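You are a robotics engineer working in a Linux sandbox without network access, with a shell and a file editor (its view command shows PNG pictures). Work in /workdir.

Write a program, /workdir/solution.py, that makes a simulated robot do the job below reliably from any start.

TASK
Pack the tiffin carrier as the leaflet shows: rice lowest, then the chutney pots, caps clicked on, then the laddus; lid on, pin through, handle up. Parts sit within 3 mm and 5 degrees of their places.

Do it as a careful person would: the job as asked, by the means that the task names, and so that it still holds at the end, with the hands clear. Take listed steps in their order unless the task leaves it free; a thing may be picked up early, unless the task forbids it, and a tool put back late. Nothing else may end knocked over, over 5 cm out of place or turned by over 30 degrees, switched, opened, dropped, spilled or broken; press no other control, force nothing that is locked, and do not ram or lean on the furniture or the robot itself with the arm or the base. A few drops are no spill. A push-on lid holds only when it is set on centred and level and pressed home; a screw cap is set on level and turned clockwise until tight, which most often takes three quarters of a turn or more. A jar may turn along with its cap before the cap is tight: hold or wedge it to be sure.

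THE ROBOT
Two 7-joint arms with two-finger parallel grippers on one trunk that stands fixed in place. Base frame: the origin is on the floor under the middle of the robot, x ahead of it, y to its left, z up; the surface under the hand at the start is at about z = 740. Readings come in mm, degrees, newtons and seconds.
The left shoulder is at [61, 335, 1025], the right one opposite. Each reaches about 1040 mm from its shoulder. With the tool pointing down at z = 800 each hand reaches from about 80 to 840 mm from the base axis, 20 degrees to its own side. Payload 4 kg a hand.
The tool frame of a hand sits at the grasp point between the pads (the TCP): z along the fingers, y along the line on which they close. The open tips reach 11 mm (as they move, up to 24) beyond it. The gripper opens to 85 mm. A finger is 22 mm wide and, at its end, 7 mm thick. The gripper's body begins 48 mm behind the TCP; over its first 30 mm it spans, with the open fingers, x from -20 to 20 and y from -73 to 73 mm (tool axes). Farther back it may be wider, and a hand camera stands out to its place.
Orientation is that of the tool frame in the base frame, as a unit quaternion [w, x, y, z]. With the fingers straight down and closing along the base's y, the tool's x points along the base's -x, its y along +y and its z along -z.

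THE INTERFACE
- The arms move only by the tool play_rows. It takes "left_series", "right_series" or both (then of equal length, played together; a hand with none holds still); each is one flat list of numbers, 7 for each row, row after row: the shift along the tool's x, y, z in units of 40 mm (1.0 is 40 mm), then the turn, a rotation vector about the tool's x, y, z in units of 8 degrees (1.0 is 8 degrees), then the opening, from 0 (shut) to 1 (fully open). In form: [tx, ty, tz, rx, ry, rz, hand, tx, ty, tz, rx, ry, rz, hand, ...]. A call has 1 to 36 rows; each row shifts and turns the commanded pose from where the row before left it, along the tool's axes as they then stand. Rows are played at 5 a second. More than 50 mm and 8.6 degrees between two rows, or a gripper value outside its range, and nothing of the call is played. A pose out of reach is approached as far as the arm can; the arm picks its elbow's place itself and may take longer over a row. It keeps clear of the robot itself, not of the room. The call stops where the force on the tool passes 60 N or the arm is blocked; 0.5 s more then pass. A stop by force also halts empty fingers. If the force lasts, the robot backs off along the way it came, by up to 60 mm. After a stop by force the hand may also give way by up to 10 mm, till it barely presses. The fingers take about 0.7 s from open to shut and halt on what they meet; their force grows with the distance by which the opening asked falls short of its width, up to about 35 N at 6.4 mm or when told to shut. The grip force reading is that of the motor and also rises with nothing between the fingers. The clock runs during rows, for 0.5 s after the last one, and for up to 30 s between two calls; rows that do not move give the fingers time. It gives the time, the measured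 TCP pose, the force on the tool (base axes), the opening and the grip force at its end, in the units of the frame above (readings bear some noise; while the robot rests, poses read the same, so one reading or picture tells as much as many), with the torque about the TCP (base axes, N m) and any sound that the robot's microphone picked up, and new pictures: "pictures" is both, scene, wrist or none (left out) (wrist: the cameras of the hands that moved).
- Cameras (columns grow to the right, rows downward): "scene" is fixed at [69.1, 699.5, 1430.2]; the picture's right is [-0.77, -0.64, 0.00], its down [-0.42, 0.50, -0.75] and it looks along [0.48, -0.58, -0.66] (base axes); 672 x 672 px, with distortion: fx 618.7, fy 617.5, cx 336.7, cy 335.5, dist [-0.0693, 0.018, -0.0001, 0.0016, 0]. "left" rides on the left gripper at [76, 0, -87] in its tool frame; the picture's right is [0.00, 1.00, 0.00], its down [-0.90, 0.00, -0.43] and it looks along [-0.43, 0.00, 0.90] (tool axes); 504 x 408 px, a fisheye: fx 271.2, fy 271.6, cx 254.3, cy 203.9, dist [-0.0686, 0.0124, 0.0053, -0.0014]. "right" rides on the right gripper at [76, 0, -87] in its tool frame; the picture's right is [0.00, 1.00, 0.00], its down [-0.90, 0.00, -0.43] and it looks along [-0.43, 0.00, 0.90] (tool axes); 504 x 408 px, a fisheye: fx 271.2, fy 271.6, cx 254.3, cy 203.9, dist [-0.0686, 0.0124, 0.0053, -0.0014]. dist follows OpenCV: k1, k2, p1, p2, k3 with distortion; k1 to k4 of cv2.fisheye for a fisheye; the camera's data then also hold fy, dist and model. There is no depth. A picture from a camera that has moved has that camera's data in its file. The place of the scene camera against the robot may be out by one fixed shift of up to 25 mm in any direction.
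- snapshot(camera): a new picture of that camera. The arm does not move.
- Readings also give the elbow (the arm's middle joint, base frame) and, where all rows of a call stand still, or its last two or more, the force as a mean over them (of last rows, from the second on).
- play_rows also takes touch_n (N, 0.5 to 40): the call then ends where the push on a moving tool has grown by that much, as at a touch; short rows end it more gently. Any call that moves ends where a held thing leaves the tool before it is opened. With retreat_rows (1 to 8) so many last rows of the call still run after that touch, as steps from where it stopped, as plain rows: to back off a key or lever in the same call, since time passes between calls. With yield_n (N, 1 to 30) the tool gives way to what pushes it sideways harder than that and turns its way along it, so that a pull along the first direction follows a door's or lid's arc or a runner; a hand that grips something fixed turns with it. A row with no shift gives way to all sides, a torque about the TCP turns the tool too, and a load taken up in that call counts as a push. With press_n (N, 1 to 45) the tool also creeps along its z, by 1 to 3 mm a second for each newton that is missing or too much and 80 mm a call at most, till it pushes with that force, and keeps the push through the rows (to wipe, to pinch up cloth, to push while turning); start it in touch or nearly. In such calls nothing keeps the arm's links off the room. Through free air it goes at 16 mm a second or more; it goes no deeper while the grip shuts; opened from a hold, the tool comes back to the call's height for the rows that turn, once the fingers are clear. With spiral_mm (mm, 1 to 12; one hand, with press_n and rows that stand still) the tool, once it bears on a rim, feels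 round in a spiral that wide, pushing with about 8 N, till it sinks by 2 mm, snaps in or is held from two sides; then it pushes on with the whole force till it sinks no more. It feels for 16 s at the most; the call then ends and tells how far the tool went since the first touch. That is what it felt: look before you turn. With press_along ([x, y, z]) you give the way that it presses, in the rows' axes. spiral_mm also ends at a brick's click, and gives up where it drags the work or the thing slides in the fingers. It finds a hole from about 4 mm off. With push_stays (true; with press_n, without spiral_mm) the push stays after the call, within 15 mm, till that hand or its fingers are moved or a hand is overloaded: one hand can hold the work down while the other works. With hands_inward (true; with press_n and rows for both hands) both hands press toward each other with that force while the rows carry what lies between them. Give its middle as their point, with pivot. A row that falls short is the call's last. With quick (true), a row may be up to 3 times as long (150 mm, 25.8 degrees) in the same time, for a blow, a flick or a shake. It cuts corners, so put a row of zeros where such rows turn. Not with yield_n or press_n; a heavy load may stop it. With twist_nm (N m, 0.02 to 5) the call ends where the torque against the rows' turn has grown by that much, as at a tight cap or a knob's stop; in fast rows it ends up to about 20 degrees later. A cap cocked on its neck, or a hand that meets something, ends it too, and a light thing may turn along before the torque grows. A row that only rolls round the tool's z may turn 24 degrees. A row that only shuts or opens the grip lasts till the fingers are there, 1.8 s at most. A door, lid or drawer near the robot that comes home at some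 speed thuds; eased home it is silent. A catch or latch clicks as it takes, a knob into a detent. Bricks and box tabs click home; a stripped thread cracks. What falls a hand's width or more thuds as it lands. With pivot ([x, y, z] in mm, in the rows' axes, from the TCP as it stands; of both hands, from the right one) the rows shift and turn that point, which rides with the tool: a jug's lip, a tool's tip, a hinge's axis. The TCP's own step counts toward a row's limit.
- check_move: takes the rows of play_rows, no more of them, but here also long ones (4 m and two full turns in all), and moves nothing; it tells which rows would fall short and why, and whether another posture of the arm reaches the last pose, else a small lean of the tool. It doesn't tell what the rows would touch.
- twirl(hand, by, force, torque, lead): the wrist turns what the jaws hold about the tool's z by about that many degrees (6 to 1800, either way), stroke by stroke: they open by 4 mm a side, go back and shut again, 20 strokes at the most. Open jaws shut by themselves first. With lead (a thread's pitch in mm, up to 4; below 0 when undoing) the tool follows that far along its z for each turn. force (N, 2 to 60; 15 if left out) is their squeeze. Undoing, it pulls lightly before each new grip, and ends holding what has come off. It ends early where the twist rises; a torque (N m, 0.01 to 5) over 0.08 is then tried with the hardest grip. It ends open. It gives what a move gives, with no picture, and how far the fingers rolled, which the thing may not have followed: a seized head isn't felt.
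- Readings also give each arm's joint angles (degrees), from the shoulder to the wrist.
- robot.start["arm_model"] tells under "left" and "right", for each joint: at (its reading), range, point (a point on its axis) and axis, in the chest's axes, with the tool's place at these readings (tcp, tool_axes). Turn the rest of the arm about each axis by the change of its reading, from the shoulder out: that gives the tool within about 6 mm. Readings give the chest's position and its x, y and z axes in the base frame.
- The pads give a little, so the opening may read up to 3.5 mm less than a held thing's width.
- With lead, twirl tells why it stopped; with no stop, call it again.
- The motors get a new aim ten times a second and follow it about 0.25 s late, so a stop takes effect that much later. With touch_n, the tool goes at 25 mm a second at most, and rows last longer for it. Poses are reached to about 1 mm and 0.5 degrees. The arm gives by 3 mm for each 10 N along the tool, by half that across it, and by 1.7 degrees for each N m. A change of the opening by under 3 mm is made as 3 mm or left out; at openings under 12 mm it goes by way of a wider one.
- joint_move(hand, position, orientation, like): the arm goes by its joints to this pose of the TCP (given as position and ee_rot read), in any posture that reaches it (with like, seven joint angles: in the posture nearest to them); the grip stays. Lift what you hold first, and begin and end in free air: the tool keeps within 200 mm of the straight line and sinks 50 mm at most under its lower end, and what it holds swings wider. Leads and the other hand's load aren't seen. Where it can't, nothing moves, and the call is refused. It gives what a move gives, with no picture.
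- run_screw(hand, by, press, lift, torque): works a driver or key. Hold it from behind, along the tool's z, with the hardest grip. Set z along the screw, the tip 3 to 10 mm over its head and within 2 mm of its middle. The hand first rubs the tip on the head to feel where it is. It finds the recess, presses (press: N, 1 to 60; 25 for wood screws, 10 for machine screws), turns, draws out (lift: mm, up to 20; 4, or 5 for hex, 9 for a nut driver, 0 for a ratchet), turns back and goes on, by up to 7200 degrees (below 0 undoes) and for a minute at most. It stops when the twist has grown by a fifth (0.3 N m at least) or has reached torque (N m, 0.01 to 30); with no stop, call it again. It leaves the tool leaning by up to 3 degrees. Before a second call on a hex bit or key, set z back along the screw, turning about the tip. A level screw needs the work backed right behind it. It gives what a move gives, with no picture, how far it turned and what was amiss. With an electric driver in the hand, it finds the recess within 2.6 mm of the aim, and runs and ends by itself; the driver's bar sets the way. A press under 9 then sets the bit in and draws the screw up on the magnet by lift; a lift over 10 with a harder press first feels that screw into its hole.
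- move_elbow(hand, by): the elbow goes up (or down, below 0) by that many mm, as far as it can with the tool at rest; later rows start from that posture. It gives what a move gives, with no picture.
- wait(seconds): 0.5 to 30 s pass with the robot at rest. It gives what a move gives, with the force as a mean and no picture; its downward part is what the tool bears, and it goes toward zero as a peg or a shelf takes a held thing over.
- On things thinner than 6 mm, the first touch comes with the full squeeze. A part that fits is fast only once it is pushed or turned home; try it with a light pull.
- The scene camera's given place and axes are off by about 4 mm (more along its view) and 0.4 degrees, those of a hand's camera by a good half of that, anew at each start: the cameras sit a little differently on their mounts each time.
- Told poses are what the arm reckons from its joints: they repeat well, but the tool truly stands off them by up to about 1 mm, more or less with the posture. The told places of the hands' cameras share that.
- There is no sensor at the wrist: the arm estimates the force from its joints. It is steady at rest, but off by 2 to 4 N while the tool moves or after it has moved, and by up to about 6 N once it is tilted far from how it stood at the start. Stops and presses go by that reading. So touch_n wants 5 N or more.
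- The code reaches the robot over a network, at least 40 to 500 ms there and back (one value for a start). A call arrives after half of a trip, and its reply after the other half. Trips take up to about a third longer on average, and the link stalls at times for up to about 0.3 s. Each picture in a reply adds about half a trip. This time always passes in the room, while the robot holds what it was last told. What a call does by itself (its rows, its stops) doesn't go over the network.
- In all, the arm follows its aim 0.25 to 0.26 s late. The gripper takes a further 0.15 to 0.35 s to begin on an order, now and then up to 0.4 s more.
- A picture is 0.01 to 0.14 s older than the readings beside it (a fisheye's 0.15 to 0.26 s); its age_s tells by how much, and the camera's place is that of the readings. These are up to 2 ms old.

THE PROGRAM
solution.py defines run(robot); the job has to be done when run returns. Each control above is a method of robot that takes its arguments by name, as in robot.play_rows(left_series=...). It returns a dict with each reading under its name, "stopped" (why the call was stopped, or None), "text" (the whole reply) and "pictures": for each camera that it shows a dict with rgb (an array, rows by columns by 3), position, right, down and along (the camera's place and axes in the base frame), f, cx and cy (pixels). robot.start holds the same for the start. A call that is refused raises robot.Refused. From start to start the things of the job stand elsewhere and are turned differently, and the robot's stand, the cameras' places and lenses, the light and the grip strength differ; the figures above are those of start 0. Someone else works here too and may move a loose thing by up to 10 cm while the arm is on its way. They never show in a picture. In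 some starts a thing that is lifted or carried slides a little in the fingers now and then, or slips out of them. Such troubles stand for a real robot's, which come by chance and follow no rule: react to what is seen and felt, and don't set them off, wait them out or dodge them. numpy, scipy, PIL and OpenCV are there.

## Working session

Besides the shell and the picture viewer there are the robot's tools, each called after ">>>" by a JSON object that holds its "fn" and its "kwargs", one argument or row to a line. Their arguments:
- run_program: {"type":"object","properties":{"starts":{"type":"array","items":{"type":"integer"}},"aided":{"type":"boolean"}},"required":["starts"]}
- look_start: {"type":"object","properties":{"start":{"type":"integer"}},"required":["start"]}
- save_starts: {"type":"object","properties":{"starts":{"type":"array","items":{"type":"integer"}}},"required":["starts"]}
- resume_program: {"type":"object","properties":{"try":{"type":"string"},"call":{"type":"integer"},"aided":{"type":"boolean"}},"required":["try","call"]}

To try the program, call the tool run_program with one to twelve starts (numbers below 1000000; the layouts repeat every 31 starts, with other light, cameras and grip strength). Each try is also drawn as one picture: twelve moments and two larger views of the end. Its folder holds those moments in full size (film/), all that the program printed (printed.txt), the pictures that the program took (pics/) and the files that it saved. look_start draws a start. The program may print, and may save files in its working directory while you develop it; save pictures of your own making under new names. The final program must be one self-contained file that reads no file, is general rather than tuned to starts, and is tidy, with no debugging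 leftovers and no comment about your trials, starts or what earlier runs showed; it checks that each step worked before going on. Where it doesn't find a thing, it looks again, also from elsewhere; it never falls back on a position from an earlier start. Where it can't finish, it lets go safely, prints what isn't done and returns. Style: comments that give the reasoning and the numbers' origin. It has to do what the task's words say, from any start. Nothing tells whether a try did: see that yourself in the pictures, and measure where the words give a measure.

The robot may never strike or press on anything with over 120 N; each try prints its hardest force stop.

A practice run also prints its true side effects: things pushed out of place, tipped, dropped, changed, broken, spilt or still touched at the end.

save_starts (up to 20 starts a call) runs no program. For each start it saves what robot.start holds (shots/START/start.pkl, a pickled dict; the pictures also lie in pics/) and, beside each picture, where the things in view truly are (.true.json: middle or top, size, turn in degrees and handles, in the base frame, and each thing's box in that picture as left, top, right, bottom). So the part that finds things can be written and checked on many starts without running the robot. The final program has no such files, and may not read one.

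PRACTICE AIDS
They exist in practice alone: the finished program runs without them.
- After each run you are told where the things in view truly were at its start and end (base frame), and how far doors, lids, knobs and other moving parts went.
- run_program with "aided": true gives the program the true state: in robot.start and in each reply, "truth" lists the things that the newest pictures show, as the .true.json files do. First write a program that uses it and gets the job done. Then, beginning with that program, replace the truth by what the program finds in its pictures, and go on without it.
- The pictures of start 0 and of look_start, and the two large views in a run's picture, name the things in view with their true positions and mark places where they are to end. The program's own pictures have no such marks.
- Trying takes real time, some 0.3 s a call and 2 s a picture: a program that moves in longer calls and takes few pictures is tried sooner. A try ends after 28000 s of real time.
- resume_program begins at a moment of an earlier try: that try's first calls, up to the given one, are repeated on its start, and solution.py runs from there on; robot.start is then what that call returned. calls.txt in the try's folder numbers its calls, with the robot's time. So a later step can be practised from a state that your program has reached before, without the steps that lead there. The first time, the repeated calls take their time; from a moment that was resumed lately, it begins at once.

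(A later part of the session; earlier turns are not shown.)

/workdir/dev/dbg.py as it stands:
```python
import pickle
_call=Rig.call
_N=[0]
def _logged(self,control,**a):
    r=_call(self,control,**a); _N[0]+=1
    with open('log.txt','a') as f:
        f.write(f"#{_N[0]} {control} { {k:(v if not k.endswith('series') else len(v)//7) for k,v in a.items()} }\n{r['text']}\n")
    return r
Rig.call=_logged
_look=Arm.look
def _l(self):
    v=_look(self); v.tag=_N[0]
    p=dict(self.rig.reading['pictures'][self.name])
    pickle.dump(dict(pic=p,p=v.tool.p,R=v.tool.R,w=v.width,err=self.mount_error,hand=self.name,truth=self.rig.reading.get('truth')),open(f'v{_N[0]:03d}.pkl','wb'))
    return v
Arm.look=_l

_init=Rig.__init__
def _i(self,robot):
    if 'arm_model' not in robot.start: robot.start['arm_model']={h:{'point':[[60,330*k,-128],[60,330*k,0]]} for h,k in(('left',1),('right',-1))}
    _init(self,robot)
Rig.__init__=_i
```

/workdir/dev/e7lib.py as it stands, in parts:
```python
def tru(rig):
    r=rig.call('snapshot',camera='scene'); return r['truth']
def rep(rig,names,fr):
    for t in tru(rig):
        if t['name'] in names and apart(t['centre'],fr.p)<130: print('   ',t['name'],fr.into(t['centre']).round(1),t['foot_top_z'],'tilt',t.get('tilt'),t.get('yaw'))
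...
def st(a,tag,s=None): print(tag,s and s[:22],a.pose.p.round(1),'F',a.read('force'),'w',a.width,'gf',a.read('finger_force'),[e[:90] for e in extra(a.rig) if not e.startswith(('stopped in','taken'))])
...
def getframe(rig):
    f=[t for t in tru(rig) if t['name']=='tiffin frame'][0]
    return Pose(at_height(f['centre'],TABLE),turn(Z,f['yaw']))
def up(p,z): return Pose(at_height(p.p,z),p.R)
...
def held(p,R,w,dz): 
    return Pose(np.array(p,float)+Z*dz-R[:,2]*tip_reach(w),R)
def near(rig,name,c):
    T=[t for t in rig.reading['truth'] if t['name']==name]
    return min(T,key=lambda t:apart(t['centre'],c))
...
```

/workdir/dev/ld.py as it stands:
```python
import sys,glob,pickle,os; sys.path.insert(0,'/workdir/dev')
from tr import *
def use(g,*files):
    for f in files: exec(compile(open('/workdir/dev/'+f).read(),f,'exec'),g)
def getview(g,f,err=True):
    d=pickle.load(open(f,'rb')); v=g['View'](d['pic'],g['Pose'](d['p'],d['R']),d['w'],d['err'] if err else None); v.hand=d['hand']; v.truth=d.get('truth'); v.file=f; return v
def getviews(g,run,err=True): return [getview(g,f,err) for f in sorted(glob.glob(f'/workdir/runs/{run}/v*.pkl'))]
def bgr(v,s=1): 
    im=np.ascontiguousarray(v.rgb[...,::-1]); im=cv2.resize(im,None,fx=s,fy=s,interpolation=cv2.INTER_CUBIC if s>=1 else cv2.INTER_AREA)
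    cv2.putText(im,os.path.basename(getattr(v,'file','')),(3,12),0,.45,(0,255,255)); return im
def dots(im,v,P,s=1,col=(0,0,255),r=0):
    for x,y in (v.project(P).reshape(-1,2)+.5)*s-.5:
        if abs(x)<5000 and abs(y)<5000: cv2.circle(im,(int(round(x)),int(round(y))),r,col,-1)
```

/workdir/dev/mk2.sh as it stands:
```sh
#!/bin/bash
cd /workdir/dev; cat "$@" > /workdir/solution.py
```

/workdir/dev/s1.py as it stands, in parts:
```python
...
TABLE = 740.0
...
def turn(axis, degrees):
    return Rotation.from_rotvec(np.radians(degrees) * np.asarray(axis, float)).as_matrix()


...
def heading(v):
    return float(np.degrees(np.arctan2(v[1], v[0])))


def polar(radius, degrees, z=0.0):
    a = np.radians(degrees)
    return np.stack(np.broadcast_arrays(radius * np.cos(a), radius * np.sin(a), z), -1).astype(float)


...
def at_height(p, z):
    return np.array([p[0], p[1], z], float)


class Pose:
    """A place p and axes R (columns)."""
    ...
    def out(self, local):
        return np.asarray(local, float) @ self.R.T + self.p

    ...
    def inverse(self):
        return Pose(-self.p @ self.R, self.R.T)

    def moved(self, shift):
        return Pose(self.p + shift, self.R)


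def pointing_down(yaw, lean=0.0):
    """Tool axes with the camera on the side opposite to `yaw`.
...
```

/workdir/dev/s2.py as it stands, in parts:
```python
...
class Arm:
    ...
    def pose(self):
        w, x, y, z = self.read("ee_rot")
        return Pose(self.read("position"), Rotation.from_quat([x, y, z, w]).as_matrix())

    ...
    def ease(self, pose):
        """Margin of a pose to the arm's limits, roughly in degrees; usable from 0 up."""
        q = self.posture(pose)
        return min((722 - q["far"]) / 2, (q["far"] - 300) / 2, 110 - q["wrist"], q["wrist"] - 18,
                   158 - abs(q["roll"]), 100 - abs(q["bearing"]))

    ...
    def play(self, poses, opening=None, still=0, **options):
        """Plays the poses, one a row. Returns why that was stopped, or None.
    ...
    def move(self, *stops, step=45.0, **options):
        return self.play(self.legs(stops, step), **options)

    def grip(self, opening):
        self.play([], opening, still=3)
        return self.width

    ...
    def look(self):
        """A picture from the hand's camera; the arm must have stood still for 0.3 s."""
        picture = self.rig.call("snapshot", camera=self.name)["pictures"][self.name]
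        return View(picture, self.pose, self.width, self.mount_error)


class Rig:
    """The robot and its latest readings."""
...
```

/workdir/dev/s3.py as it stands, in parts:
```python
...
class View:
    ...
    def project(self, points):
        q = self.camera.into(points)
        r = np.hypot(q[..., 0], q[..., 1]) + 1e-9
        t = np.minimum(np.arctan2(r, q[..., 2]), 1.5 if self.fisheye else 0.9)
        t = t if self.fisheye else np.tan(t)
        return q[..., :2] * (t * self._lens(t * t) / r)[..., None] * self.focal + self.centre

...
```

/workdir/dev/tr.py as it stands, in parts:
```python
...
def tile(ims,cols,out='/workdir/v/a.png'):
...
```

>>> {"fn": "resume_program", "kwargs": {
  "try": "014_start1",
  "call": 146,
  "aided": true
}}

```text
start 1: the program ran to its end; ended at 475 s after 130 calls; force stops 0; side effects: none; picture: runs/016_start1/film.png
truly, at the start (base frame, mm): tiffin frame middle [573.0, -39.0, 843.0], turned -93.0 degrees; rice tier middle [515.0, 140.0, 767.0], turned 180.0 degrees; tiffin tier middle [769.0, 151.0, 767.0], turned -77.0 degrees; tiffin tier middle [704.0, 408.0, 767.0], turned -95.0 degrees; chutney pot middle [447.0, -38.0, 755.0], turned -170.0 degrees; chutney pot middle [567.0, -329.0, 755.0], turned 81.0 degrees; chutney pot middle [524.0, -451.0, 755.0], turned 95.0 degrees; laddu middle [725.0, -98.0, 759.0], turned 90.0 degrees; laddu middle [670.0, -533.0, 759.0], turned -157.0 degrees; laddu middle [523.0, -168.0, 759.0], turned -15.0 degrees; laddu middle [740.0, -433.0, 759.0], turned -172.0 degrees; tiffin lid middle [502.0, 398.0, 755.0], turned -149.0 degrees; locking pin middle [747.0, -317.0, 746.0], turned 42.0 degrees; blue pot cap middle [608.0, -172.0, 745.0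], turned -42.0 degrees; blue pot cap middle [510.0, -249.0, 745.0], turned -107.0 degrees; blue pot cap middle [427.0, -416.0, 745.0], turned 75.0 degrees
truly, at the end (base frame, mm): tiffin frame middle [573.0, -39.0, 843.0], turned -93.0 degrees; rice tier middle [574.0, -40.0, 770.0], turned -160.0 degrees; tiffin tier middle [573.0, -39.0, 820.0], turned -65.0 degrees; tiffin tier middle [574.0, -39.0, 870.0], turned -103.0 degrees; laddu middle [600.0, -69.0, 868.0], turned -39.0 degrees; laddu middle [546.0, -10.0, 868.0], turned -46.0 degrees; laddu middle [604.0, -12.0, 868.0], turned 7.0 degrees; laddu middle [543.0, -67.0, 868.0], turned 32.0 degrees; tiffin lid middle [502.0, 398.0, 755.0], turned -149.0 degrees; locking pin middle [747.0, -317.0, 746.0], turned 42.0 degrees; blue pot cap middle [608.0, -172.0, 745.0], turned -42.0 degrees; tiffin handle middle [656.0, -44.0, 925.0], turned to -100.0 degrees (shut -100.0, open 0.0); pin rest middle [658.0, -321.0, 752.0], turned -105.0 degrees
truly, parts that move: tiffin handle turns from -100 (shut) to 0 (open) degrees: -100 at the start, -100 to -100 on the way, -100 at the end
 40.0 5.6;
ease 44.41100244499399 28.357719040183568
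hi None [ 575.3  -40.6 1020.3] F [0.0, 0.6, -2.0] w 40.0 gf 5.2 []
hover None [591.8 -60.  891.2] F [-0.2, 2.0, 0.0] w 40.0 gf 6.1 []
set None [594.  -61.7 882.4] F [0.6, 1.6, 0.7] w 40.0 gf 5.5 []
    laddu [ 28.5  28.5 129. ] [850.0, 888.0] tilt 0 -39.0
down None [ 513.9 -171.7  772.9] F [-0.2, 0.4, -0.1] w 60.5 gf 0.0 []
  42 42.4 0.0;  41 41.2 0.2;  40 40.4 0.0;  39 39.3 0.1;  38 38.7 1.2;  37 38.7 4.0;
ease 8.719574951141592 27.915402937192923
hi None [ 575.2  -37.7 1020.8] F [0.6, 0.8, -1.5] w 38.7 gf 4.4 []
hover None [593.2 -21.3 891.3] F [-0.6, 0.4, -0.1] w 38.7 gf 4.4 []
set None [595.8 -17.8 882.3] F [0.3, 0.8, -0.7] w 38.7 gf 3.8 []
    laddu [ 28.5  28.5 128. ] [849.0, 888.0] tilt 0 -39.0
    laddu [-29.5  28.5 128. ] [849.0, 888.0] tilt 0 7.0
down None [ 661.1 -536.6  772.6] F [1.1, 3.4, 1.1] w 60.1 gf 0.1 []
  42 42.4 0.1;  41 41.2 0.1;  40 40.4 0.0;  39 39.3 0.0;  38 38.7 1.1;  37 38.7 5.0;  36 38.7 9.4;
ease 32.3403767863889 10.619045580422082
hi None [ 569.9  -37.8 1021.1] F [-0.3, 0.7, -2.0] w 38.7 gf 9.5 []
hover None [554.  -18.5 890.4] F [0.4, 1.0, 0.4] w 38.7 gf 9.6 []
set None [552.3 -16.8 882.5] F [-0.1, 1.4, -1.7] w 38.7 gf 9.4 []
    laddu [ 28.5  28.5 128. ] [849.0, 888.0] tilt 0 -39.0
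    laddu [-27.5 -28.5 129. ] [849.0, 888.0] tilt 0 -46.0
    laddu [-28.6  29.5 128. ] [849.0, 888.0] tilt 0 7.0
down None [ 731.1 -436.5  772.1] F [0.8, 1.0, -0.6] w 60.1 gf 0.1 []
  42 42.0 0.0;  41 41.2 0.0;  40 40.4 0.2;  39 40.4 1.7;  38 40.4 5.2;  37 40.4 11.2;  36 40.4 16.1;  35 40.4 19.5;  34 40.4 20.4;
ease -11.087182423214642 -22.29101772090013
hi None [ 594.5 -101.9 1021.5] F [1.1, 1.4, -0.9] w 40.4 gf 21.0 []
hover None [552.  -58.2 891.2] F [0.4, -0.2, -1.2] w 40.4 gf 20.4 []
set None [549.8 -59.4 882.1] F [0.8, -0.9, -0.6] w 40.4 gf 20.5 []
    laddu [ 28.5  28.5 128. ] [849.0, 887.0] tilt 0 -39.0
    laddu [-27.5 -28.5 128. ] [849.0, 887.0] tilt 0 -46.0
    laddu [-28.6  29.5 128. ] [849.0, 887.0] tilt 0 7.0
    laddu [ 28.5 -28.5 129. ] [850.0, 888.0] tilt 1 30.0
    tiffin frame [  0.   0. 103.] [740.0, 947.0] tilt 0 -93.0
    tiffin tier [ 0.  0. 80.] [793.0, 848.0] tilt 0 -65.0
    tiffin tier [-1.0e-01  1.0e+00  1.3e+02] [843.0, 898.0] tilt 0 -103.0
    laddu [ 28.5  28.5 128. ] [849.0, 887.0] tilt 0 -39.0
    laddu [-27.5 -28.5 128. ] [849.0, 887.0] tilt 0 -46.0
    laddu [-28.6  29.5 128. ] [849.0, 887.0] tilt 0 7.0
    laddu [ 29.5 -28.5 128. ] [849.0, 887.0] tilt 0 32.0
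```

```bash
cd /workdir; cat runs/016_start1/printed.txt | head -32 | cut -c1-250
```

```text
None
down None [637.  399.8 792.5] F [0.8, -0.5, 1.0] w 26.0 gf 0.1 []
grip None [637.1 399.7 792.8] F [1.0, -0.9, 1.7] w 3.6 gf 29.9 []
lift None [637.3 400.6 900.3] F [0.2, -2.1, -2.7] w 3.6 gf 30.2 []
in hand [ 1.00e-01 -1.00e+00  2.43e+02] 0 [955.0, 1011.0]
set stopped in row 11 (lef [506.6 -35.7 896.5] F [1.2, -1.2, -1.3] w 3.2 gf 29.6 []
    tiffin frame [  0.   0. 103.] [740.0, 947.0] tilt 0 -93.0
    rice tier [ 0.9  1.1 30. ] [743.0, 798.0] tilt 0 -160.0
    tiffin tier [ 0.  0. 80.] [793.0, 848.0] tilt 0 -65.0
    tiffin tier [-1.00e-01  1.00e+00  1.31e+02] [843.0, 898.0] tilt 0 -103.0
    tiffin frame [  0.   0. 103.] [740.0, 947.0] tilt 0 -93.0
    rice tier [ 0.9  1.1 30. ] [743.0, 798.0] tilt 0 -160.0
    tiffin tier [ 0.  0. 80.] [793.0, 848.0] tilt 0 -65.0
    tiffin tier [-1.0e-01  1.0e+00  1.3e+02] [843.0, 898.0] tilt 0 -103.0
down None [ 723.9 -106.7  772.9] F [-0.5, 1.3, 0.1] w 60.1 gf 0.1 []
  42 42.0 0.0;  41 41.2 0.0;  40 40.0 0.2;  39 40.0 2.0;  38 40.0 5.6;
ease 44.41100244499399 28.357719040183568
hi None [ 575.3  -40.6 1020.3] F [0.0, 0.6, -2.0] w 40.0 gf 5.2 []
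hover None [591.8 -60.  891.2] F [-0.2, 2.0, 0.0] w 40.0 gf 6.1 []
set None [594.  -61.7 882.4] F [0.6, 1.6, 0.7] w 40.0 gf 5.5 []
    laddu [ 28.5  28.5 129. ] [850.0, 888.0] tilt 0 -39.0
down None [ 513.9 -171.7  772.9] F [-0.2, 0.4, -0.1] w 60.5 gf 0.0 []
  42 42.4 0.0;  41 41.2 0.2;  40 40.4 0.0;  39 39.3 0.1;  38 38.7 1.2;  37 38.7 4.0;
ease 8.719574951141592 27.915402937192923
hi None [ 575.2  -37.7 1020.8] F [0.6, 0.8, -1.5] w 38.7 gf 4.4 []
hover None [593.2 -21.3 891.3] F [-0.6, 0.4, -0.1] w 38.7 gf 4.4 []
set None [595.8 -17.8 882.3] F [0.3, 0.8, -0.7] w 38.7 gf 3.8 []
    laddu [ 28.5  28.5 128. ] [849.0, 888.0] tilt 0 -39.0
    laddu [-29.5  28.5 128. ] [849.0, 888.0] tilt 0 7.0
down None [ 661.1 -536.6  772.6] F [1.1, 3.4, 1.1] w 60.1 gf 0.1 []
  42 42.4 0.1;  41 41.2 0.1;  40 40.4 0.0;  39 39.3 0.0;  38 38.7 1.1;  37 38.7 5.0;  36 38.7 9.4;
ease 32.3403767863889 10.619045580422082
```

```bash
cd /workdir
cat > dev/e11.py <<'E'
def run(robot):
    rig=Rig(robot); a=rig.right; l=rig.left; T=tru(rig)
    fr=getframe(rig); fy=heading(fr.R[:,0]); names=('tiffin lid','tiffin frame','locking pin')
    print(a.move(Pose([480,-150,1030],a.pose.R),Pose([400,-520,1100],pointing_down(240))))
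    lp=l.pose
    g=held([502,398,TABLE],pointing_down(90),24,17)
    l.move(up(l.pose,1010),up(g,1010),g.moved(Z*60),opening=50,still=2); l.look()
    c=near(rig,'tiffin lid',[502,398])['centre']; g=held(at_height(c,TABLE),pointing_down(90),24,17)
    s=l.move(g,touch_n=8); st(l,'down',s); l.look(); l.grip(0); st(l,'grip'); l.look()
    t=held(fr.out([0,0,155]),pointing_down(fy+180),24,17)
    print(l.move(up(g,1000),up(t,1000),step=30,still=2)); l.look(); st(l,'hi'); rep(rig,names,fr)
    l.move(t.moved(Z*12),step=12,still=2); l.look()
    s=l.move(t.moved(-Z*10),step=1.5,touch_n=6); st(l,'set',s); print('lid foot',l.pose.p[2]-t.p[2]+155); rep(rig,names,fr)
    s=l.play([],still=8,press_n=20); st(l,'press',s); l.move(l.pose.moved(Z*5.5),step=4)
    l.grip(45); l.move(up(l.pose,1000),still=2); l.look(); rep(rig,names,fr); l.move(lp)
    # re-lay the pin
    c=np.array([747,-317,TABLE])+polar(91,42)
    g=held(c,pointing_down(42,12),16,4)
    print('ease',a.ease(g)); print(a.move(up(g,900),g.moved(Z*50),opening=36,still=2)); a.look()
    s=a.move(g,touch_n=8); st(a,'down',s); a.look(); a.grip(0); st(a,'grip'); a.look()
    c=np.array([560,-560,TABLE]); t=held(c,pointing_down(-90,12),16,4)
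    print(a.move(up(g,860),up(t,860),t.moved(Z*10),step=30)); s=a.move(t.moved(-Z*3),step=1.5,touch_n=6); st(a,'set',s); a.grip(30); a.move(t.moved(Z*60),still=2); a.look()
    tru(rig); print(near(rig,'locking pin',c))
E
dev/mk2.sh s1.py s2.py s3.py dbg.py e7lib.py e11.py
```

```text
(no output)
```

>>> {"fn": "resume_program", "kwargs": {
  "try": "016_start1",
  "call": 276,
  "aided": true
}}

```text
start 1: the program ran to its end; ended at 536 s after 36 calls; force stops 0; side effects: none; picture: runs/017_start1/film.png
truly, at the start (base frame, mm): tiffin frame middle [573.0, -39.0, 843.0], turned -93.0 degrees; rice tier middle [515.0, 140.0, 767.0], turned 180.0 degrees; tiffin tier middle [769.0, 151.0, 767.0], turned -77.0 degrees; tiffin tier middle [704.0, 408.0, 767.0], turned -95.0 degrees; chutney pot middle [447.0, -38.0, 755.0], turned -170.0 degrees; chutney pot middle [567.0, -329.0, 755.0], turned 81.0 degrees; chutney pot middle [524.0, -451.0, 755.0], turned 95.0 degrees; laddu middle [725.0, -98.0, 759.0], turned 90.0 degrees; laddu middle [670.0, -533.0, 759.0], turned -157.0 degrees; laddu middle [523.0, -168.0, 759.0], turned -15.0 degrees; laddu middle [740.0, -433.0, 759.0], turned -172.0 degrees; tiffin lid middle [502.0, 398.0, 755.0], turned -149.0 degrees; locking pin middle [747.0, -317.0, 746.0], turned 42.0 degrees; blue pot cap middle [608.0, -172.0, 745.0], turned -42.0 degrees; blue pot cap middle [510.0, -249.0, 745.0], turned -107.0 degrees; blue pot cap middle [427.0, -416.0, 745.0], turned 75.0 degrees
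truly, at the end (base frame, mm): tiffin frame middle [573.0, -39.0, 843.0], turned -93.0 degrees; rice tier middle [574.0, -40.0, 770.0], turned -160.0 degrees; tiffin tier middle [573.0, -39.0, 820.0], turned -65.0 degrees; tiffin tier middle [575.0, -40.0, 870.0], turned -105.0 degrees; laddu middle [702.0, -424.0, 759.0], turned 171.0 degrees; tiffin lid middle [574.0, -40.0, 908.0], turned -151.0 degrees; locking pin middle [561.0, -470.0, 746.0], turned -90.0 degrees; blue pot cap middle [608.0, -172.0, 745.0], turned -42.0 degrees; pin rest middle [658.0, -321.0, 752.0], turned -105.0 degrees
truly, parts that move: tiffin handle turns from -100 (shut) to 0 (open) degrees: -100 at the start, -100 to -100 on the way, -100 at the end
None
down None [502.4 397.5 780.6] F [-0.3, -2.0, -1.5] w 50.1 gf 0.1 []
grip None [502.4 397.8 781.3] F [-0.6, -1.4, -1.6] w 27.2 gf 33.7 []
None
hi None [574.  -38.2 999.4] F [0.5, -1.9, -2.8] w 27.2 gf 33.6 []
    tiffin frame [  0.   0. 103.] [740.0, 947.0] tilt 0 -93.0
    tiffin lid [ -1.1   1.9 233. ] [958.0, 988.0] tilt 0 -151.0
set stopped in row 15 (lef [573.4 -40.2 934.2] F [0.7, -0.3, -1.5] w 27.2 gf 33.8 []
lid foot 153.06806454914488
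    tiffin frame [  0.   0. 103.] [740.0, 947.0] tilt 0 -93.0
    tiffin lid [  0.9   1.1 168. ] [893.0, 923.0] tilt 0 -151.0
press None [573.1 -40.  934.1] F [-1.4, 1.5, 19.4] w 27.6 gf 33.7 []
    tiffin frame [  0.   0. 103.] [740.0, 947.0] tilt 0 -93.0
    tiffin lid [  0.9   1.1 168. ] [893.0, 923.0] tilt 0 -151.0
ease 8.453868788854095
None
down None [ 810.6 -259.3  768.5] F [0.7, 0.0, 0.4] w 36.0 gf 0.0 []
grip None [ 810.7 -259.4  768.5] F [0.4, -0.1, 0.6] w 16.8 gf 34.0 []
None
set None [ 560.6 -555.4  768.3] F [-0.6, 0.1, 3.9] w 16.8 gf 34.1 []
{'name': 'locking pin', 'centre': [561.0, -470.0, 746.0], 'size': [208.0, 17.0, 17.0], 'yaw': -90.0, 'tilt': 95, 'foot_top_z': [734.0, 758.0]}
```

```bash
cd /workdir; python - <<'E'
import sys; sys.path.insert(0,'dev')
from ld import *
use(globals(),'s1.py','s3.py')
V=getviews(globals(),'017_start1')
print(len(V))
tile([bgr(v,.75) for v in V],4)
E
```

```text
10
```

View /workdir/v/a.png

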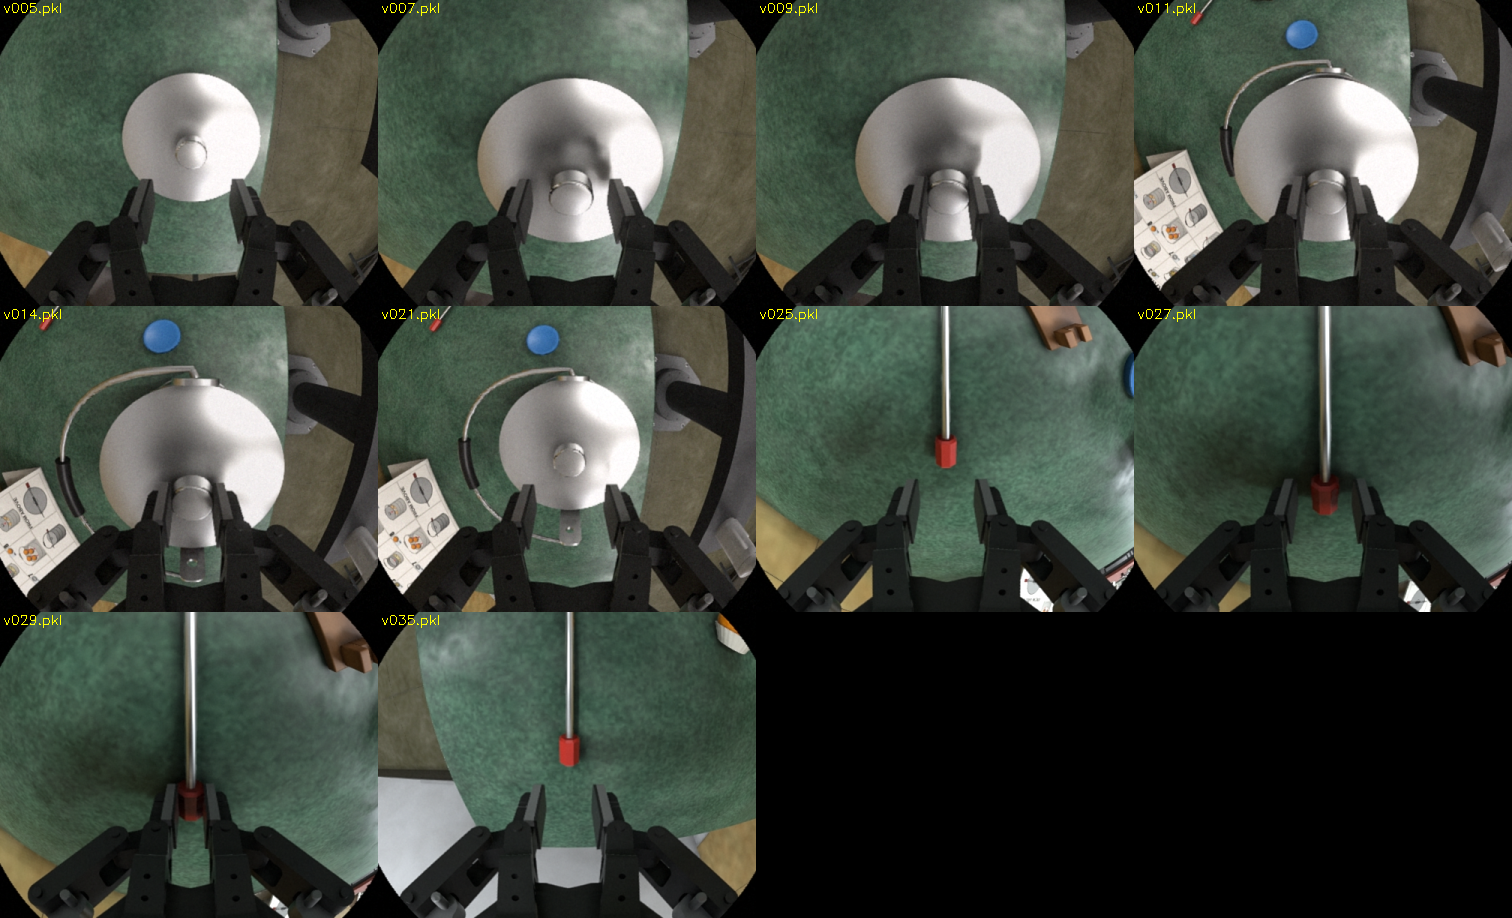

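```bash
cd /workdir
cat > dev/e12.py <<'E'
def run(robot):
    rig=Rig(robot); a=rig.right; l=rig.left; T=tru(rig)
    fr=getframe(rig); fy=heading(fr.R[:,0]); names=('tiffin lid','tiffin frame','locking pin')
    p=near(rig,'locking pin',[0,0]); print(p); y=p['yaw']
    c=at_height(p['centre'],TABLE)+polar(91.5,y)
    g=held(c+polar(2,y),pointing_down(y+180,30),16.8,6.7)
    print('ease',a.ease(g)); print(a.move(up(a.pose,900),up(g,900),g.moved(Z*50),opening=36,still=2)); a.look()
    s=a.move(g,touch_n=8); st(a,'down',s); a.look(); a.grip(0); st(a,'grip'); a.look()
    pin=a.pose.inverse()@Pose(c+Z*8.3,turn(Z,y)@turn(Y,-1.55))
    def at(x,dy=0,dz=0): return Pose(fr.out([x,dy,188.5+dz]),fr.R)@pin.inverse()
    L=195.5
    print('ease',[a.ease(at(x)) for x in (74.5+L+10,90)])
    print(a.move(up(g,960),at(74.5+L+30),at(74.5+L+8),step=25,still=3)); a.look(); st(a,'before'); tru(rig); print(near(rig,'locking pin',c))
    for x in (74.5+L-8,L,-71.5+L+6,-71.5+L-8,91):
        s=a.move(at(x),step=4,still=2); st(a,f'x{x}',s); a.look(); rep(rig,names,fr)
    a.grip(30); a.look(); a.move(a.pose.moved(-a.pose.R[:,2]*60),step=15,still=2); a.look(); rep(rig,names,fr)
E
dev/mk2.sh s1.py s2.py s3.py dbg.py e7lib.py e12.py
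```

```text
(no output)
```

>>> {"fn": "resume_program", "kwargs": {
  "try": "017_start1",
  "call": 312,
  "aided": true
}}

```text
start 1: the program ran to its end; ended at 575 s after 31 calls; force stops 0; side effects: none; picture: runs/018_start1/film.png
truly, at the start (base frame, mm): tiffin frame middle [573.0, -39.0, 843.0], turned -93.0 degrees; rice tier middle [515.0, 140.0, 767.0], turned 180.0 degrees; tiffin tier middle [769.0, 151.0, 767.0], turned -77.0 degrees; tiffin tier middle [704.0, 408.0, 767.0], turned -95.0 degrees; chutney pot middle [447.0, -38.0, 755.0], turned -170.0 degrees; chutney pot middle [567.0, -329.0, 755.0], turned 81.0 degrees; chutney pot middle [524.0, -451.0, 755.0], turned 95.0 degrees; laddu middle [725.0, -98.0, 759.0], turned 90.0 degrees; laddu middle [670.0, -533.0, 759.0], turned -157.0 degrees; laddu middle [523.0, -168.0, 759.0], turned -15.0 degrees; laddu middle [740.0, -433.0, 759.0], turned -172.0 degrees; tiffin lid middle [502.0, 398.0, 755.0], turned -149.0 degrees; locking pin middle [747.0, -317.0, 746.0], turned 42.0 degrees; blue pot cap middle [608.0, -172.0, 745.0], turned -42.0 degrees; blue pot cap middle [510.0, -249.0, 745.0], turned -107.0 degrees; blue pot cap middle [427.0, -416.0, 745.0], turned 75.0 degrees
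truly, at the end (base frame, mm): tiffin frame middle [573.0, -39.0, 843.0], turned -93.0 degrees; rice tier middle [574.0, -40.0, 770.0], turned -160.0 degrees; tiffin tier middle [573.0, -39.0, 820.0], turned -65.0 degrees; tiffin tier middle [575.0, -40.0, 870.0], turned -105.0 degrees; laddu middle [702.0, -424.0, 759.0], turned 171.0 degrees; tiffin lid middle [574.0, -40.0, 908.0], turned -151.0 degrees; locking pin middle [573.0, -39.0, 927.0], turned -93.0 degrees; blue pot cap middle [608.0, -172.0, 745.0], turned -42.0 degrees; tiffin handle middle [656.0, -44.0, 925.0], turned to -100.0 degrees (shut -100.0, open 0.0); pin rest middle [658.0, -321.0, 752.0], turned -105.0 degrees
truly, parts that move: tiffin handle turns from -100 (shut) to 0 (open) degrees: -100 at the start, -100 to -100 on the way, -100 at the end
{'name': 'locking pin', 'centre': [561.0, -470.0, 746.0], 'size': [208.0, 17.0, 17.0], 'yaw': -90.0, 'tilt': 95, 'foot_top_z': [734.0, 758.0]}
ease 32.417766515346486
None
down None [ 560.4 -574.7  767.9] F [-0.5, 0.5, -1.5] w 36.4 gf 0.0 []
grip None [ 560.3 -575.4  768.4] F [-0.7, 1.1, -1.0] w 16.4 gf 33.3 []
ease [np.float64(37.6753774835571), np.float64(42.35182650191133)]
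None
before None [ 557.2 -330.1  947.9] F [1.3, 0.6, -1.1] w 16.4 gf 34.1 []
{'name': 'locking pin', 'centre': [563.0, -224.0, 928.0], 'size': [208.0, 17.0, 17.0], 'yaw': -93.0, 'tilt': 95, 'foot_top_z': [917.0, 938.0]}
x262.0 None [ 557.5 -314.7  947.8] F [1.5, 0.9, -1.7] w 16.4 gf 33.6 []
    tiffin frame [  0.   0. 103.] [740.0, 947.0] tilt 0 -93.0
    tiffin lid [  0.9   1.1 168. ] [893.0, 923.0] tilt 0 -151.0
x195.5 None [ 561.7 -250.1  948.5] F [0.5, 0.7, -1.5] w 16.4 gf 33.6 []
    tiffin frame [  0.   0. 103.] [740.0, 947.0] tilt 0 -93.0
    tiffin lid [  0.9   1.1 168. ] [893.0, 923.0] tilt 0 -151.0
    locking pin [105.1   0.5 189. ] [919.0, 939.0] tilt 95 -93.0
x130.0 None [ 565.5 -183.5  947.5] F [1.8, -0.1, -0.8] w 16.4 gf 34.2 []
    tiffin frame [  0.   0. 103.] [740.0, 947.0] tilt 0 -93.0
    tiffin lid [  0.9   1.1 168. ] [893.0, 923.0] tilt 0 -151.0
    locking pin [ 38.   1. 188.] [918.0, 938.0] tilt 95 -93.0
x116.0 None [ 565.5 -168.8  948.7] F [0.4, 1.1, -1.1] w 16.4 gf 34.2 []
    tiffin frame [  0.   0. 103.] [740.0, 947.0] tilt 0 -93.0
    tiffin lid [  0.9   1.1 168. ] [893.0, 923.0] tilt 0 -151.0
    locking pin [ 24.    0.3 189. ] [919.0, 939.0] tilt 95 -94.0
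x91 None [ 566.9 -145.   947.8] F [1.1, 0.1, -2.0] w 16.4 gf 34.3 []
    tiffin frame [  0.   0. 103.] [740.0, 947.0] tilt 0 -93.0
    tiffin lid [  0.9   1.1 168. ] [893.0, 923.0] tilt 0 -151.0
    locking pin [  0.   0. 188.] [918.0, 938.0] tilt 95 -93.0
    tiffin frame [  0.   0. 103.] [740.0, 947.0] tilt 0 -93.0
    tiffin lid [  0.9   1.1 168. ] [893.0, 923.0] tilt 0 -151.0
    locking pin [  0.   0. 187.] [916.0, 938.0] tilt 108 -93.0
```

```bash
cd /workdir; python - <<'E'
import sys; sys.path.insert(0,'dev')
from ld import *
use(globals(),'s1.py','s3.py')
V=getviews(globals(),'018_start1')
print(len(V))
tile([bgr(v,.75) for v in V[:4]]+[cv2.resize(bgr(v)[200:380,192:318],None,fx=3,fy=3,interpolation=cv2.INTER_CUBIC) for v in V[2:10]],4)
E
```

```text
11
```

View /workdir/v/a.png

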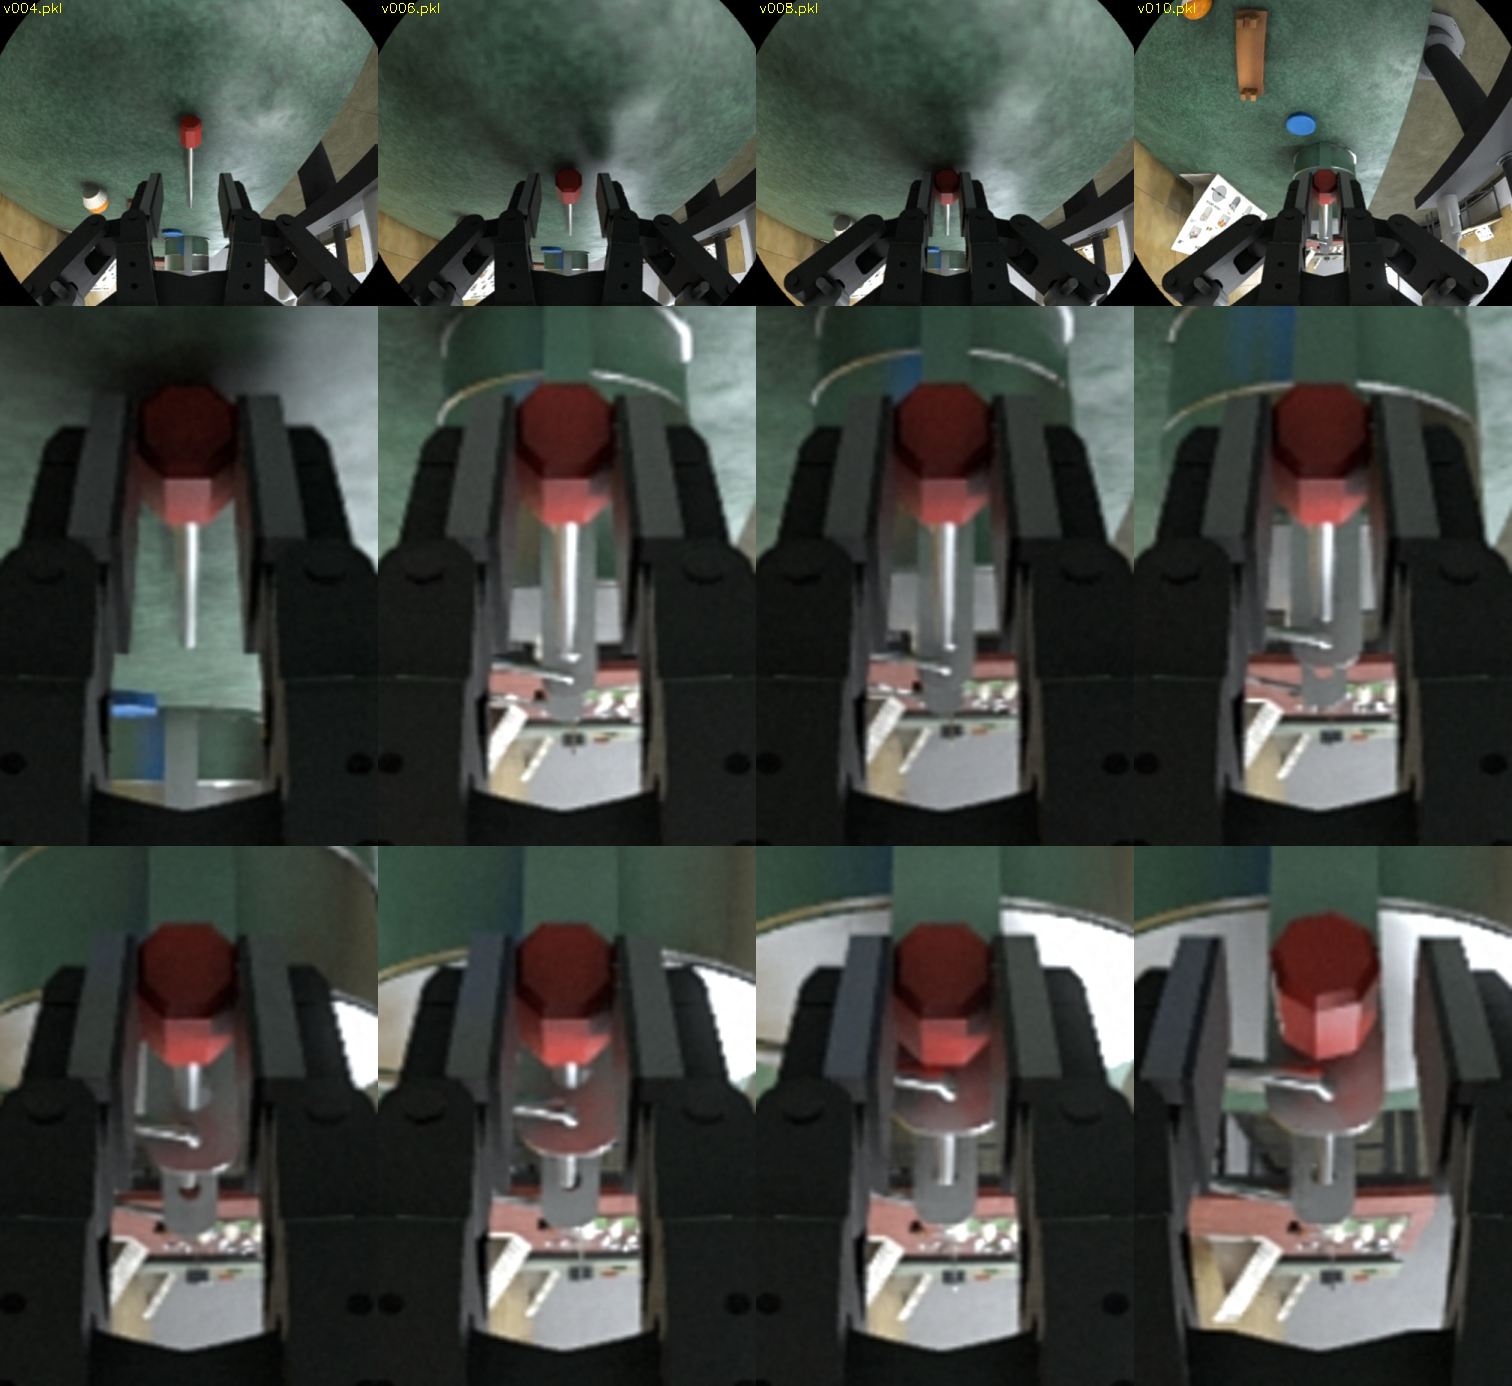

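```bash
cd /workdir
python - <<'E'
import sys; sys.path.insert(0,'dev')
from ld import *
use(globals(),'s1.py','s3.py')
V=getviews(globals(),'011_start1')+getviews(globals(),'017_start1')
fr=Pose([573,-39,740],turn(Z,-93))
ims=[]
for v in (V[5],V[11],V[17],V[23]):
    im=bgr(v,3)
    a=np.radians(np.arange(0,180.1,5)); H=np.array([(78.5*np.cos(t),18.5+78.5*np.sin(t)) for t in a]+[(s*78.5,y) for s in(-1,1) for y in range(0,18,6)])
    HP=np.c_[H[:,0],H[:,1]*np.cos(np.radians(10)),200-H[:,1]*np.sin(np.radians(10))]
    dots(im,v,fr.out(HP),3,r=1); dots(im,v,np.array([656,-44,925.]),3,(0,255,255),3)
    c=v.project(fr.out([0,20,150]))*3; x,y=int(c[0])-380,int(c[1])-330; ims.append(im[max(y,0):y+660,max(x,0):x+760])
tile(ims,2)
E
```

```text
(no output)
```

View /workdir/v/a.png

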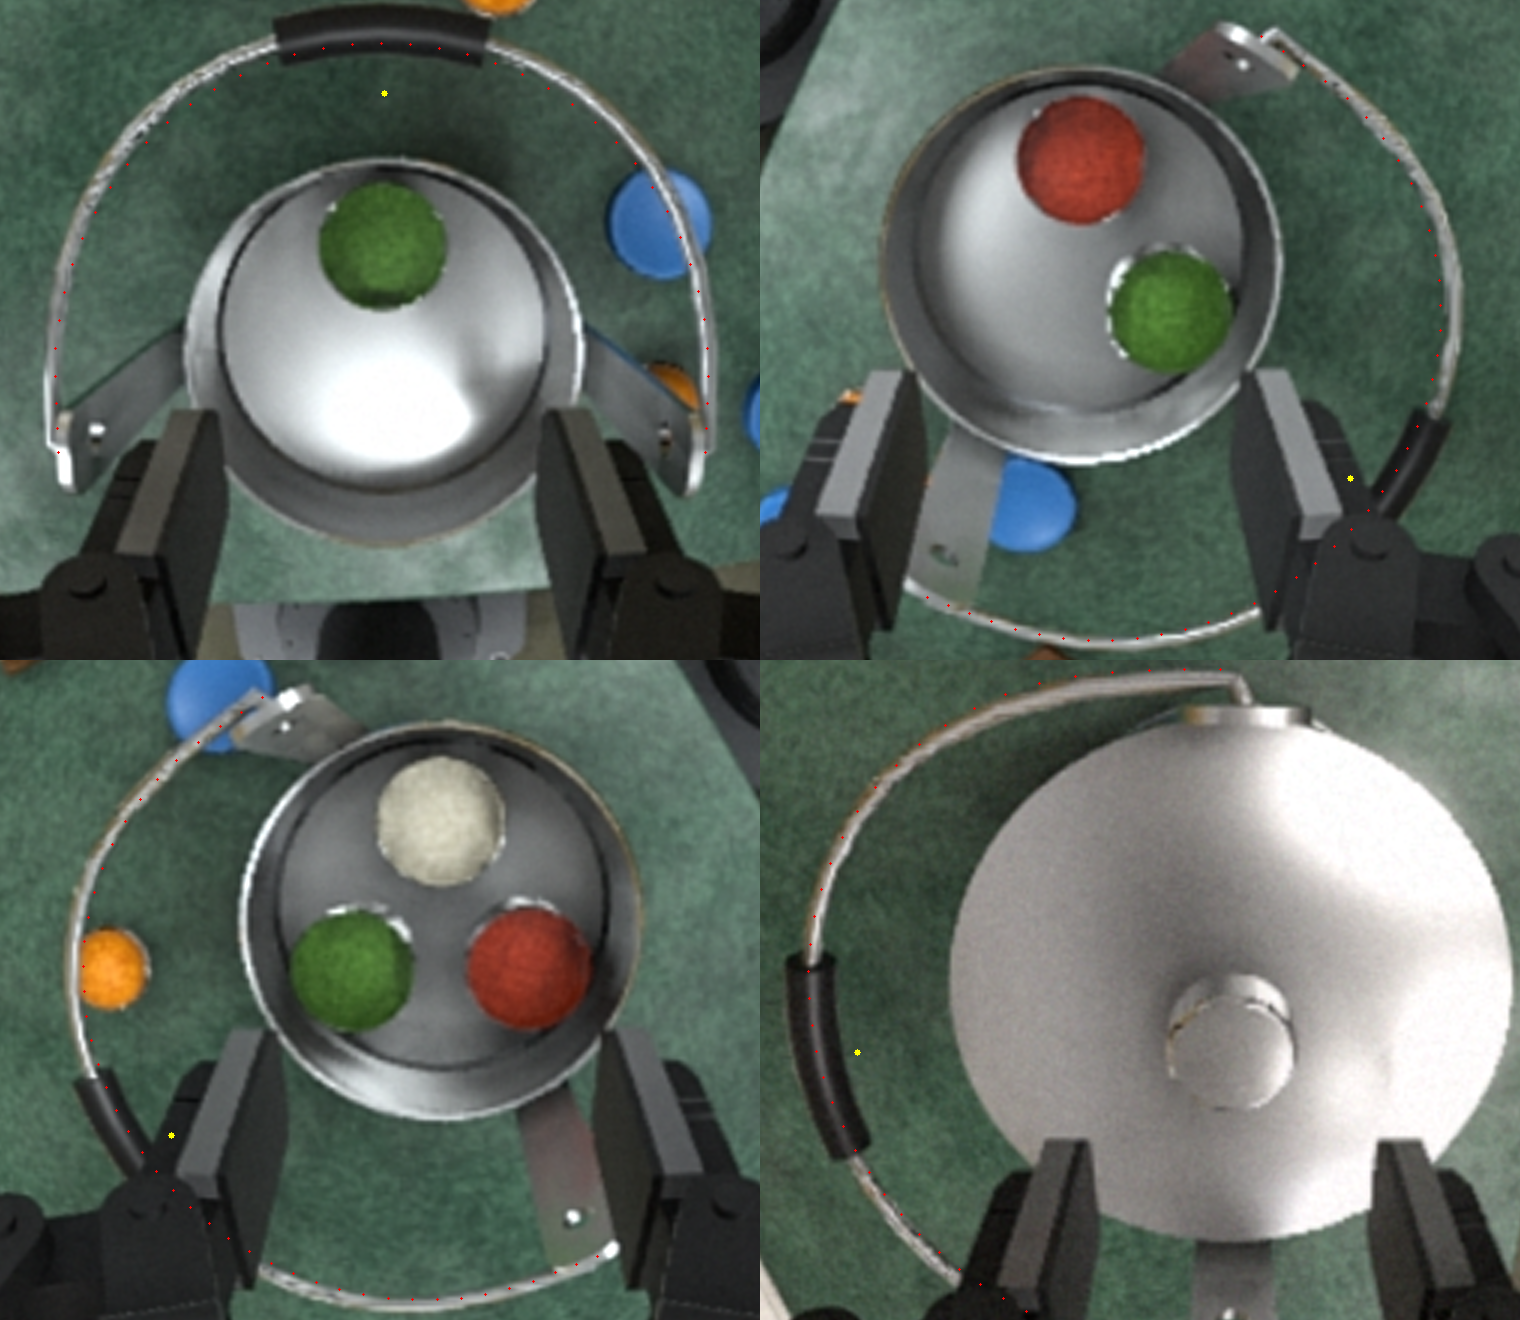

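```bash
cd /workdir; cat > dev/e13.py <<'E'
def run(robot):
    rig=Rig(robot); a=rig.right; l=rig.left; T=tru(rig)
    fr=getframe(rig); fy=heading(fr.R[:,0]); names=('tiffin lid','tiffin frame','locking pin')
    R=pointing_down(fy+180)
    def at(ang): return held(fr.out([0,97*np.sin(np.radians(ang)),200+97*np.cos(np.radians(ang))]),R,11,-9)
    print([a.ease(at(x)) for x in (100,0)],a.ease(at(0).moved(Z*30)))
    g=at(100)
    print(a.move(up(a.pose,1010),up(g,1010),opening=30,still=2)); a.look()
    s=a.move(g,touch_n=6); st(a,'down',s); a.look(); a.grip(8); st(a,'grip'); a.look()
    for b in (100,80,60,40,20):
        s=a.play([at(x) for x in np.arange(b-2.5,max(b-20,1)-.1,-2.5)],still=2); st(a,f'b{b}',s); rep(rig,('tiffin frame',),fr)
    a.look(); a.grip(30); a.look(); a.move(a.pose.moved(Z*30),step=10,still=8); a.look(); rep(rig,names,fr)
    a.move(Pose([400,-420,1100],pointing_down(200)))
E
dev/mk2.sh s1.py s2.py s3.py dbg.py e7lib.py e13.py
```

```text
(no output)
```

>>> {"fn": "resume_program", "kwargs": {
  "try": "018_start1",
  "call": 343,
  "aided": true
}}

```text
start 1: the program ran to its end; ended at 606 s after 25 calls; force stops 0; side effects: none; picture: runs/019_start1/film.png
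truly, at the start (base frame, mm): tiffin frame middle [573.0, -39.0, 843.0], turned -93.0 degrees; rice tier middle [515.0, 140.0, 767.0], turned 180.0 degrees; tiffin tier middle [769.0, 151.0, 767.0], turned -77.0 degrees; tiffin tier middle [704.0, 408.0, 767.0], turned -95.0 degrees; chutney pot middle [447.0, -38.0, 755.0], turned -170.0 degrees; chutney pot middle [567.0, -329.0, 755.0], turned 81.0 degrees; chutney pot middle [524.0, -451.0, 755.0], turned 95.0 degrees; laddu middle [725.0, -98.0, 759.0], turned 90.0 degrees; laddu middle [670.0, -533.0, 759.0], turned -157.0 degrees; laddu middle [523.0, -168.0, 759.0], turned -15.0 degrees; laddu middle [740.0, -433.0, 759.0], turned -172.0 degrees; tiffin lid middle [502.0, 398.0, 755.0], turned -149.0 degrees; locking pin middle [747.0, -317.0, 746.0], turned 42.0 degrees; blue pot cap middle [608.0, -172.0, 745.0], turned -42.0 degrees; blue pot cap middle [510.0, -249.0, 745.0], turned -107.0 degrees; blue pot cap middle [427.0, -416.0, 745.0], turned 75.0 degrees
truly, at the end (base frame, mm): tiffin frame middle [573.0, -40.0, 843.0], turned -93.0 degrees; rice tier middle [574.0, -41.0, 771.0], turned -160.0 degrees; tiffin tier middle [574.0, -40.0, 820.0], turned -65.0 degrees; tiffin tier middle [575.0, -40.0, 870.0], turned -104.0 degrees; laddu middle [702.0, -424.0, 759.0], turned 171.0 degrees; tiffin lid middle [574.0, -41.0, 908.0], turned -151.0 degrees; locking pin middle [573.0, -40.0, 927.0], turned -93.0 degrees; blue pot cap middle [608.0, -172.0, 745.0], turned -42.0 degrees; tiffin handle middle [577.0, -40.0, 1025.0], turned to -2.4 degrees (shut -100.0, open 0.0); pin rest middle [658.0, -321.0, 752.0], turned -105.0 degrees
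truly, parts that move: tiffin handle turns from -100 (shut) to 0 (open) degrees: -100 at the start, -100 to -2.4 on the way, -2.4 at the end
[np.float64(6.804123910897772), np.float64(16.437036193434807)] 10.300464892544213
None
down None [667.5 -43.6 938.9] F [0.1, 1.0, 0.5] w 30.4 gf 0.0 []
grip None [669.5 -44.5 939.1] F [2.6, 1.1, -1.1] w 14.4 gf 28.4 []
b100 None [668.9 -44.1 972.4] F [3.1, 2.5, -1.5] w 14.4 gf 28.3 []
    tiffin frame [ 1.00e-01 -1.00e+00  1.04e+02] [740.0, 947.0] tilt 0 -94.0
b80 None [ 656.2  -42.4 1004.2] F [3.3, 1.6, -1.3] w 14.0 gf 27.8 []
    tiffin frame [ -0.9  -1.1 104. ] [740.0, 947.0] tilt 0 -93.0
b60 None [ 634.1  -42.  1028.7] F [-2.4, 1.8, -5.3] w 13.7 gf 20.1 []
    tiffin frame [ 1.00e-01 -1.00e+00  1.04e+02] [740.0, 947.0] tilt 0 -94.0
b40 None [ 606.7  -41.4 1047.5] F [-0.9, 1.6, -7.4] w 13.3 gf 18.8 []
    tiffin frame [1.00e+00 1.00e-01 1.04e+02] [740.0, 948.0] tilt 0 -93.0
b20 None [ 577.2  -38.9 1054.4] F [2.7, 4.6, 0.4] w 12.7 gf 17.5 []
    tiffin frame [1.00e+00 1.00e-01 1.03e+02] [740.0, 947.0] tilt 0 -93.0
    tiffin frame [1.00e+00 1.00e-01 1.03e+02] [740.0, 947.0] tilt 0 -93.0
    tiffin lid [  1.9   1.1 168. ] [893.0, 923.0] tilt 0 -151.0
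    locking pin [1.00e+00 1.00e-01 1.87e+02] [916.0, 938.0] tilt 108 -93.0
```

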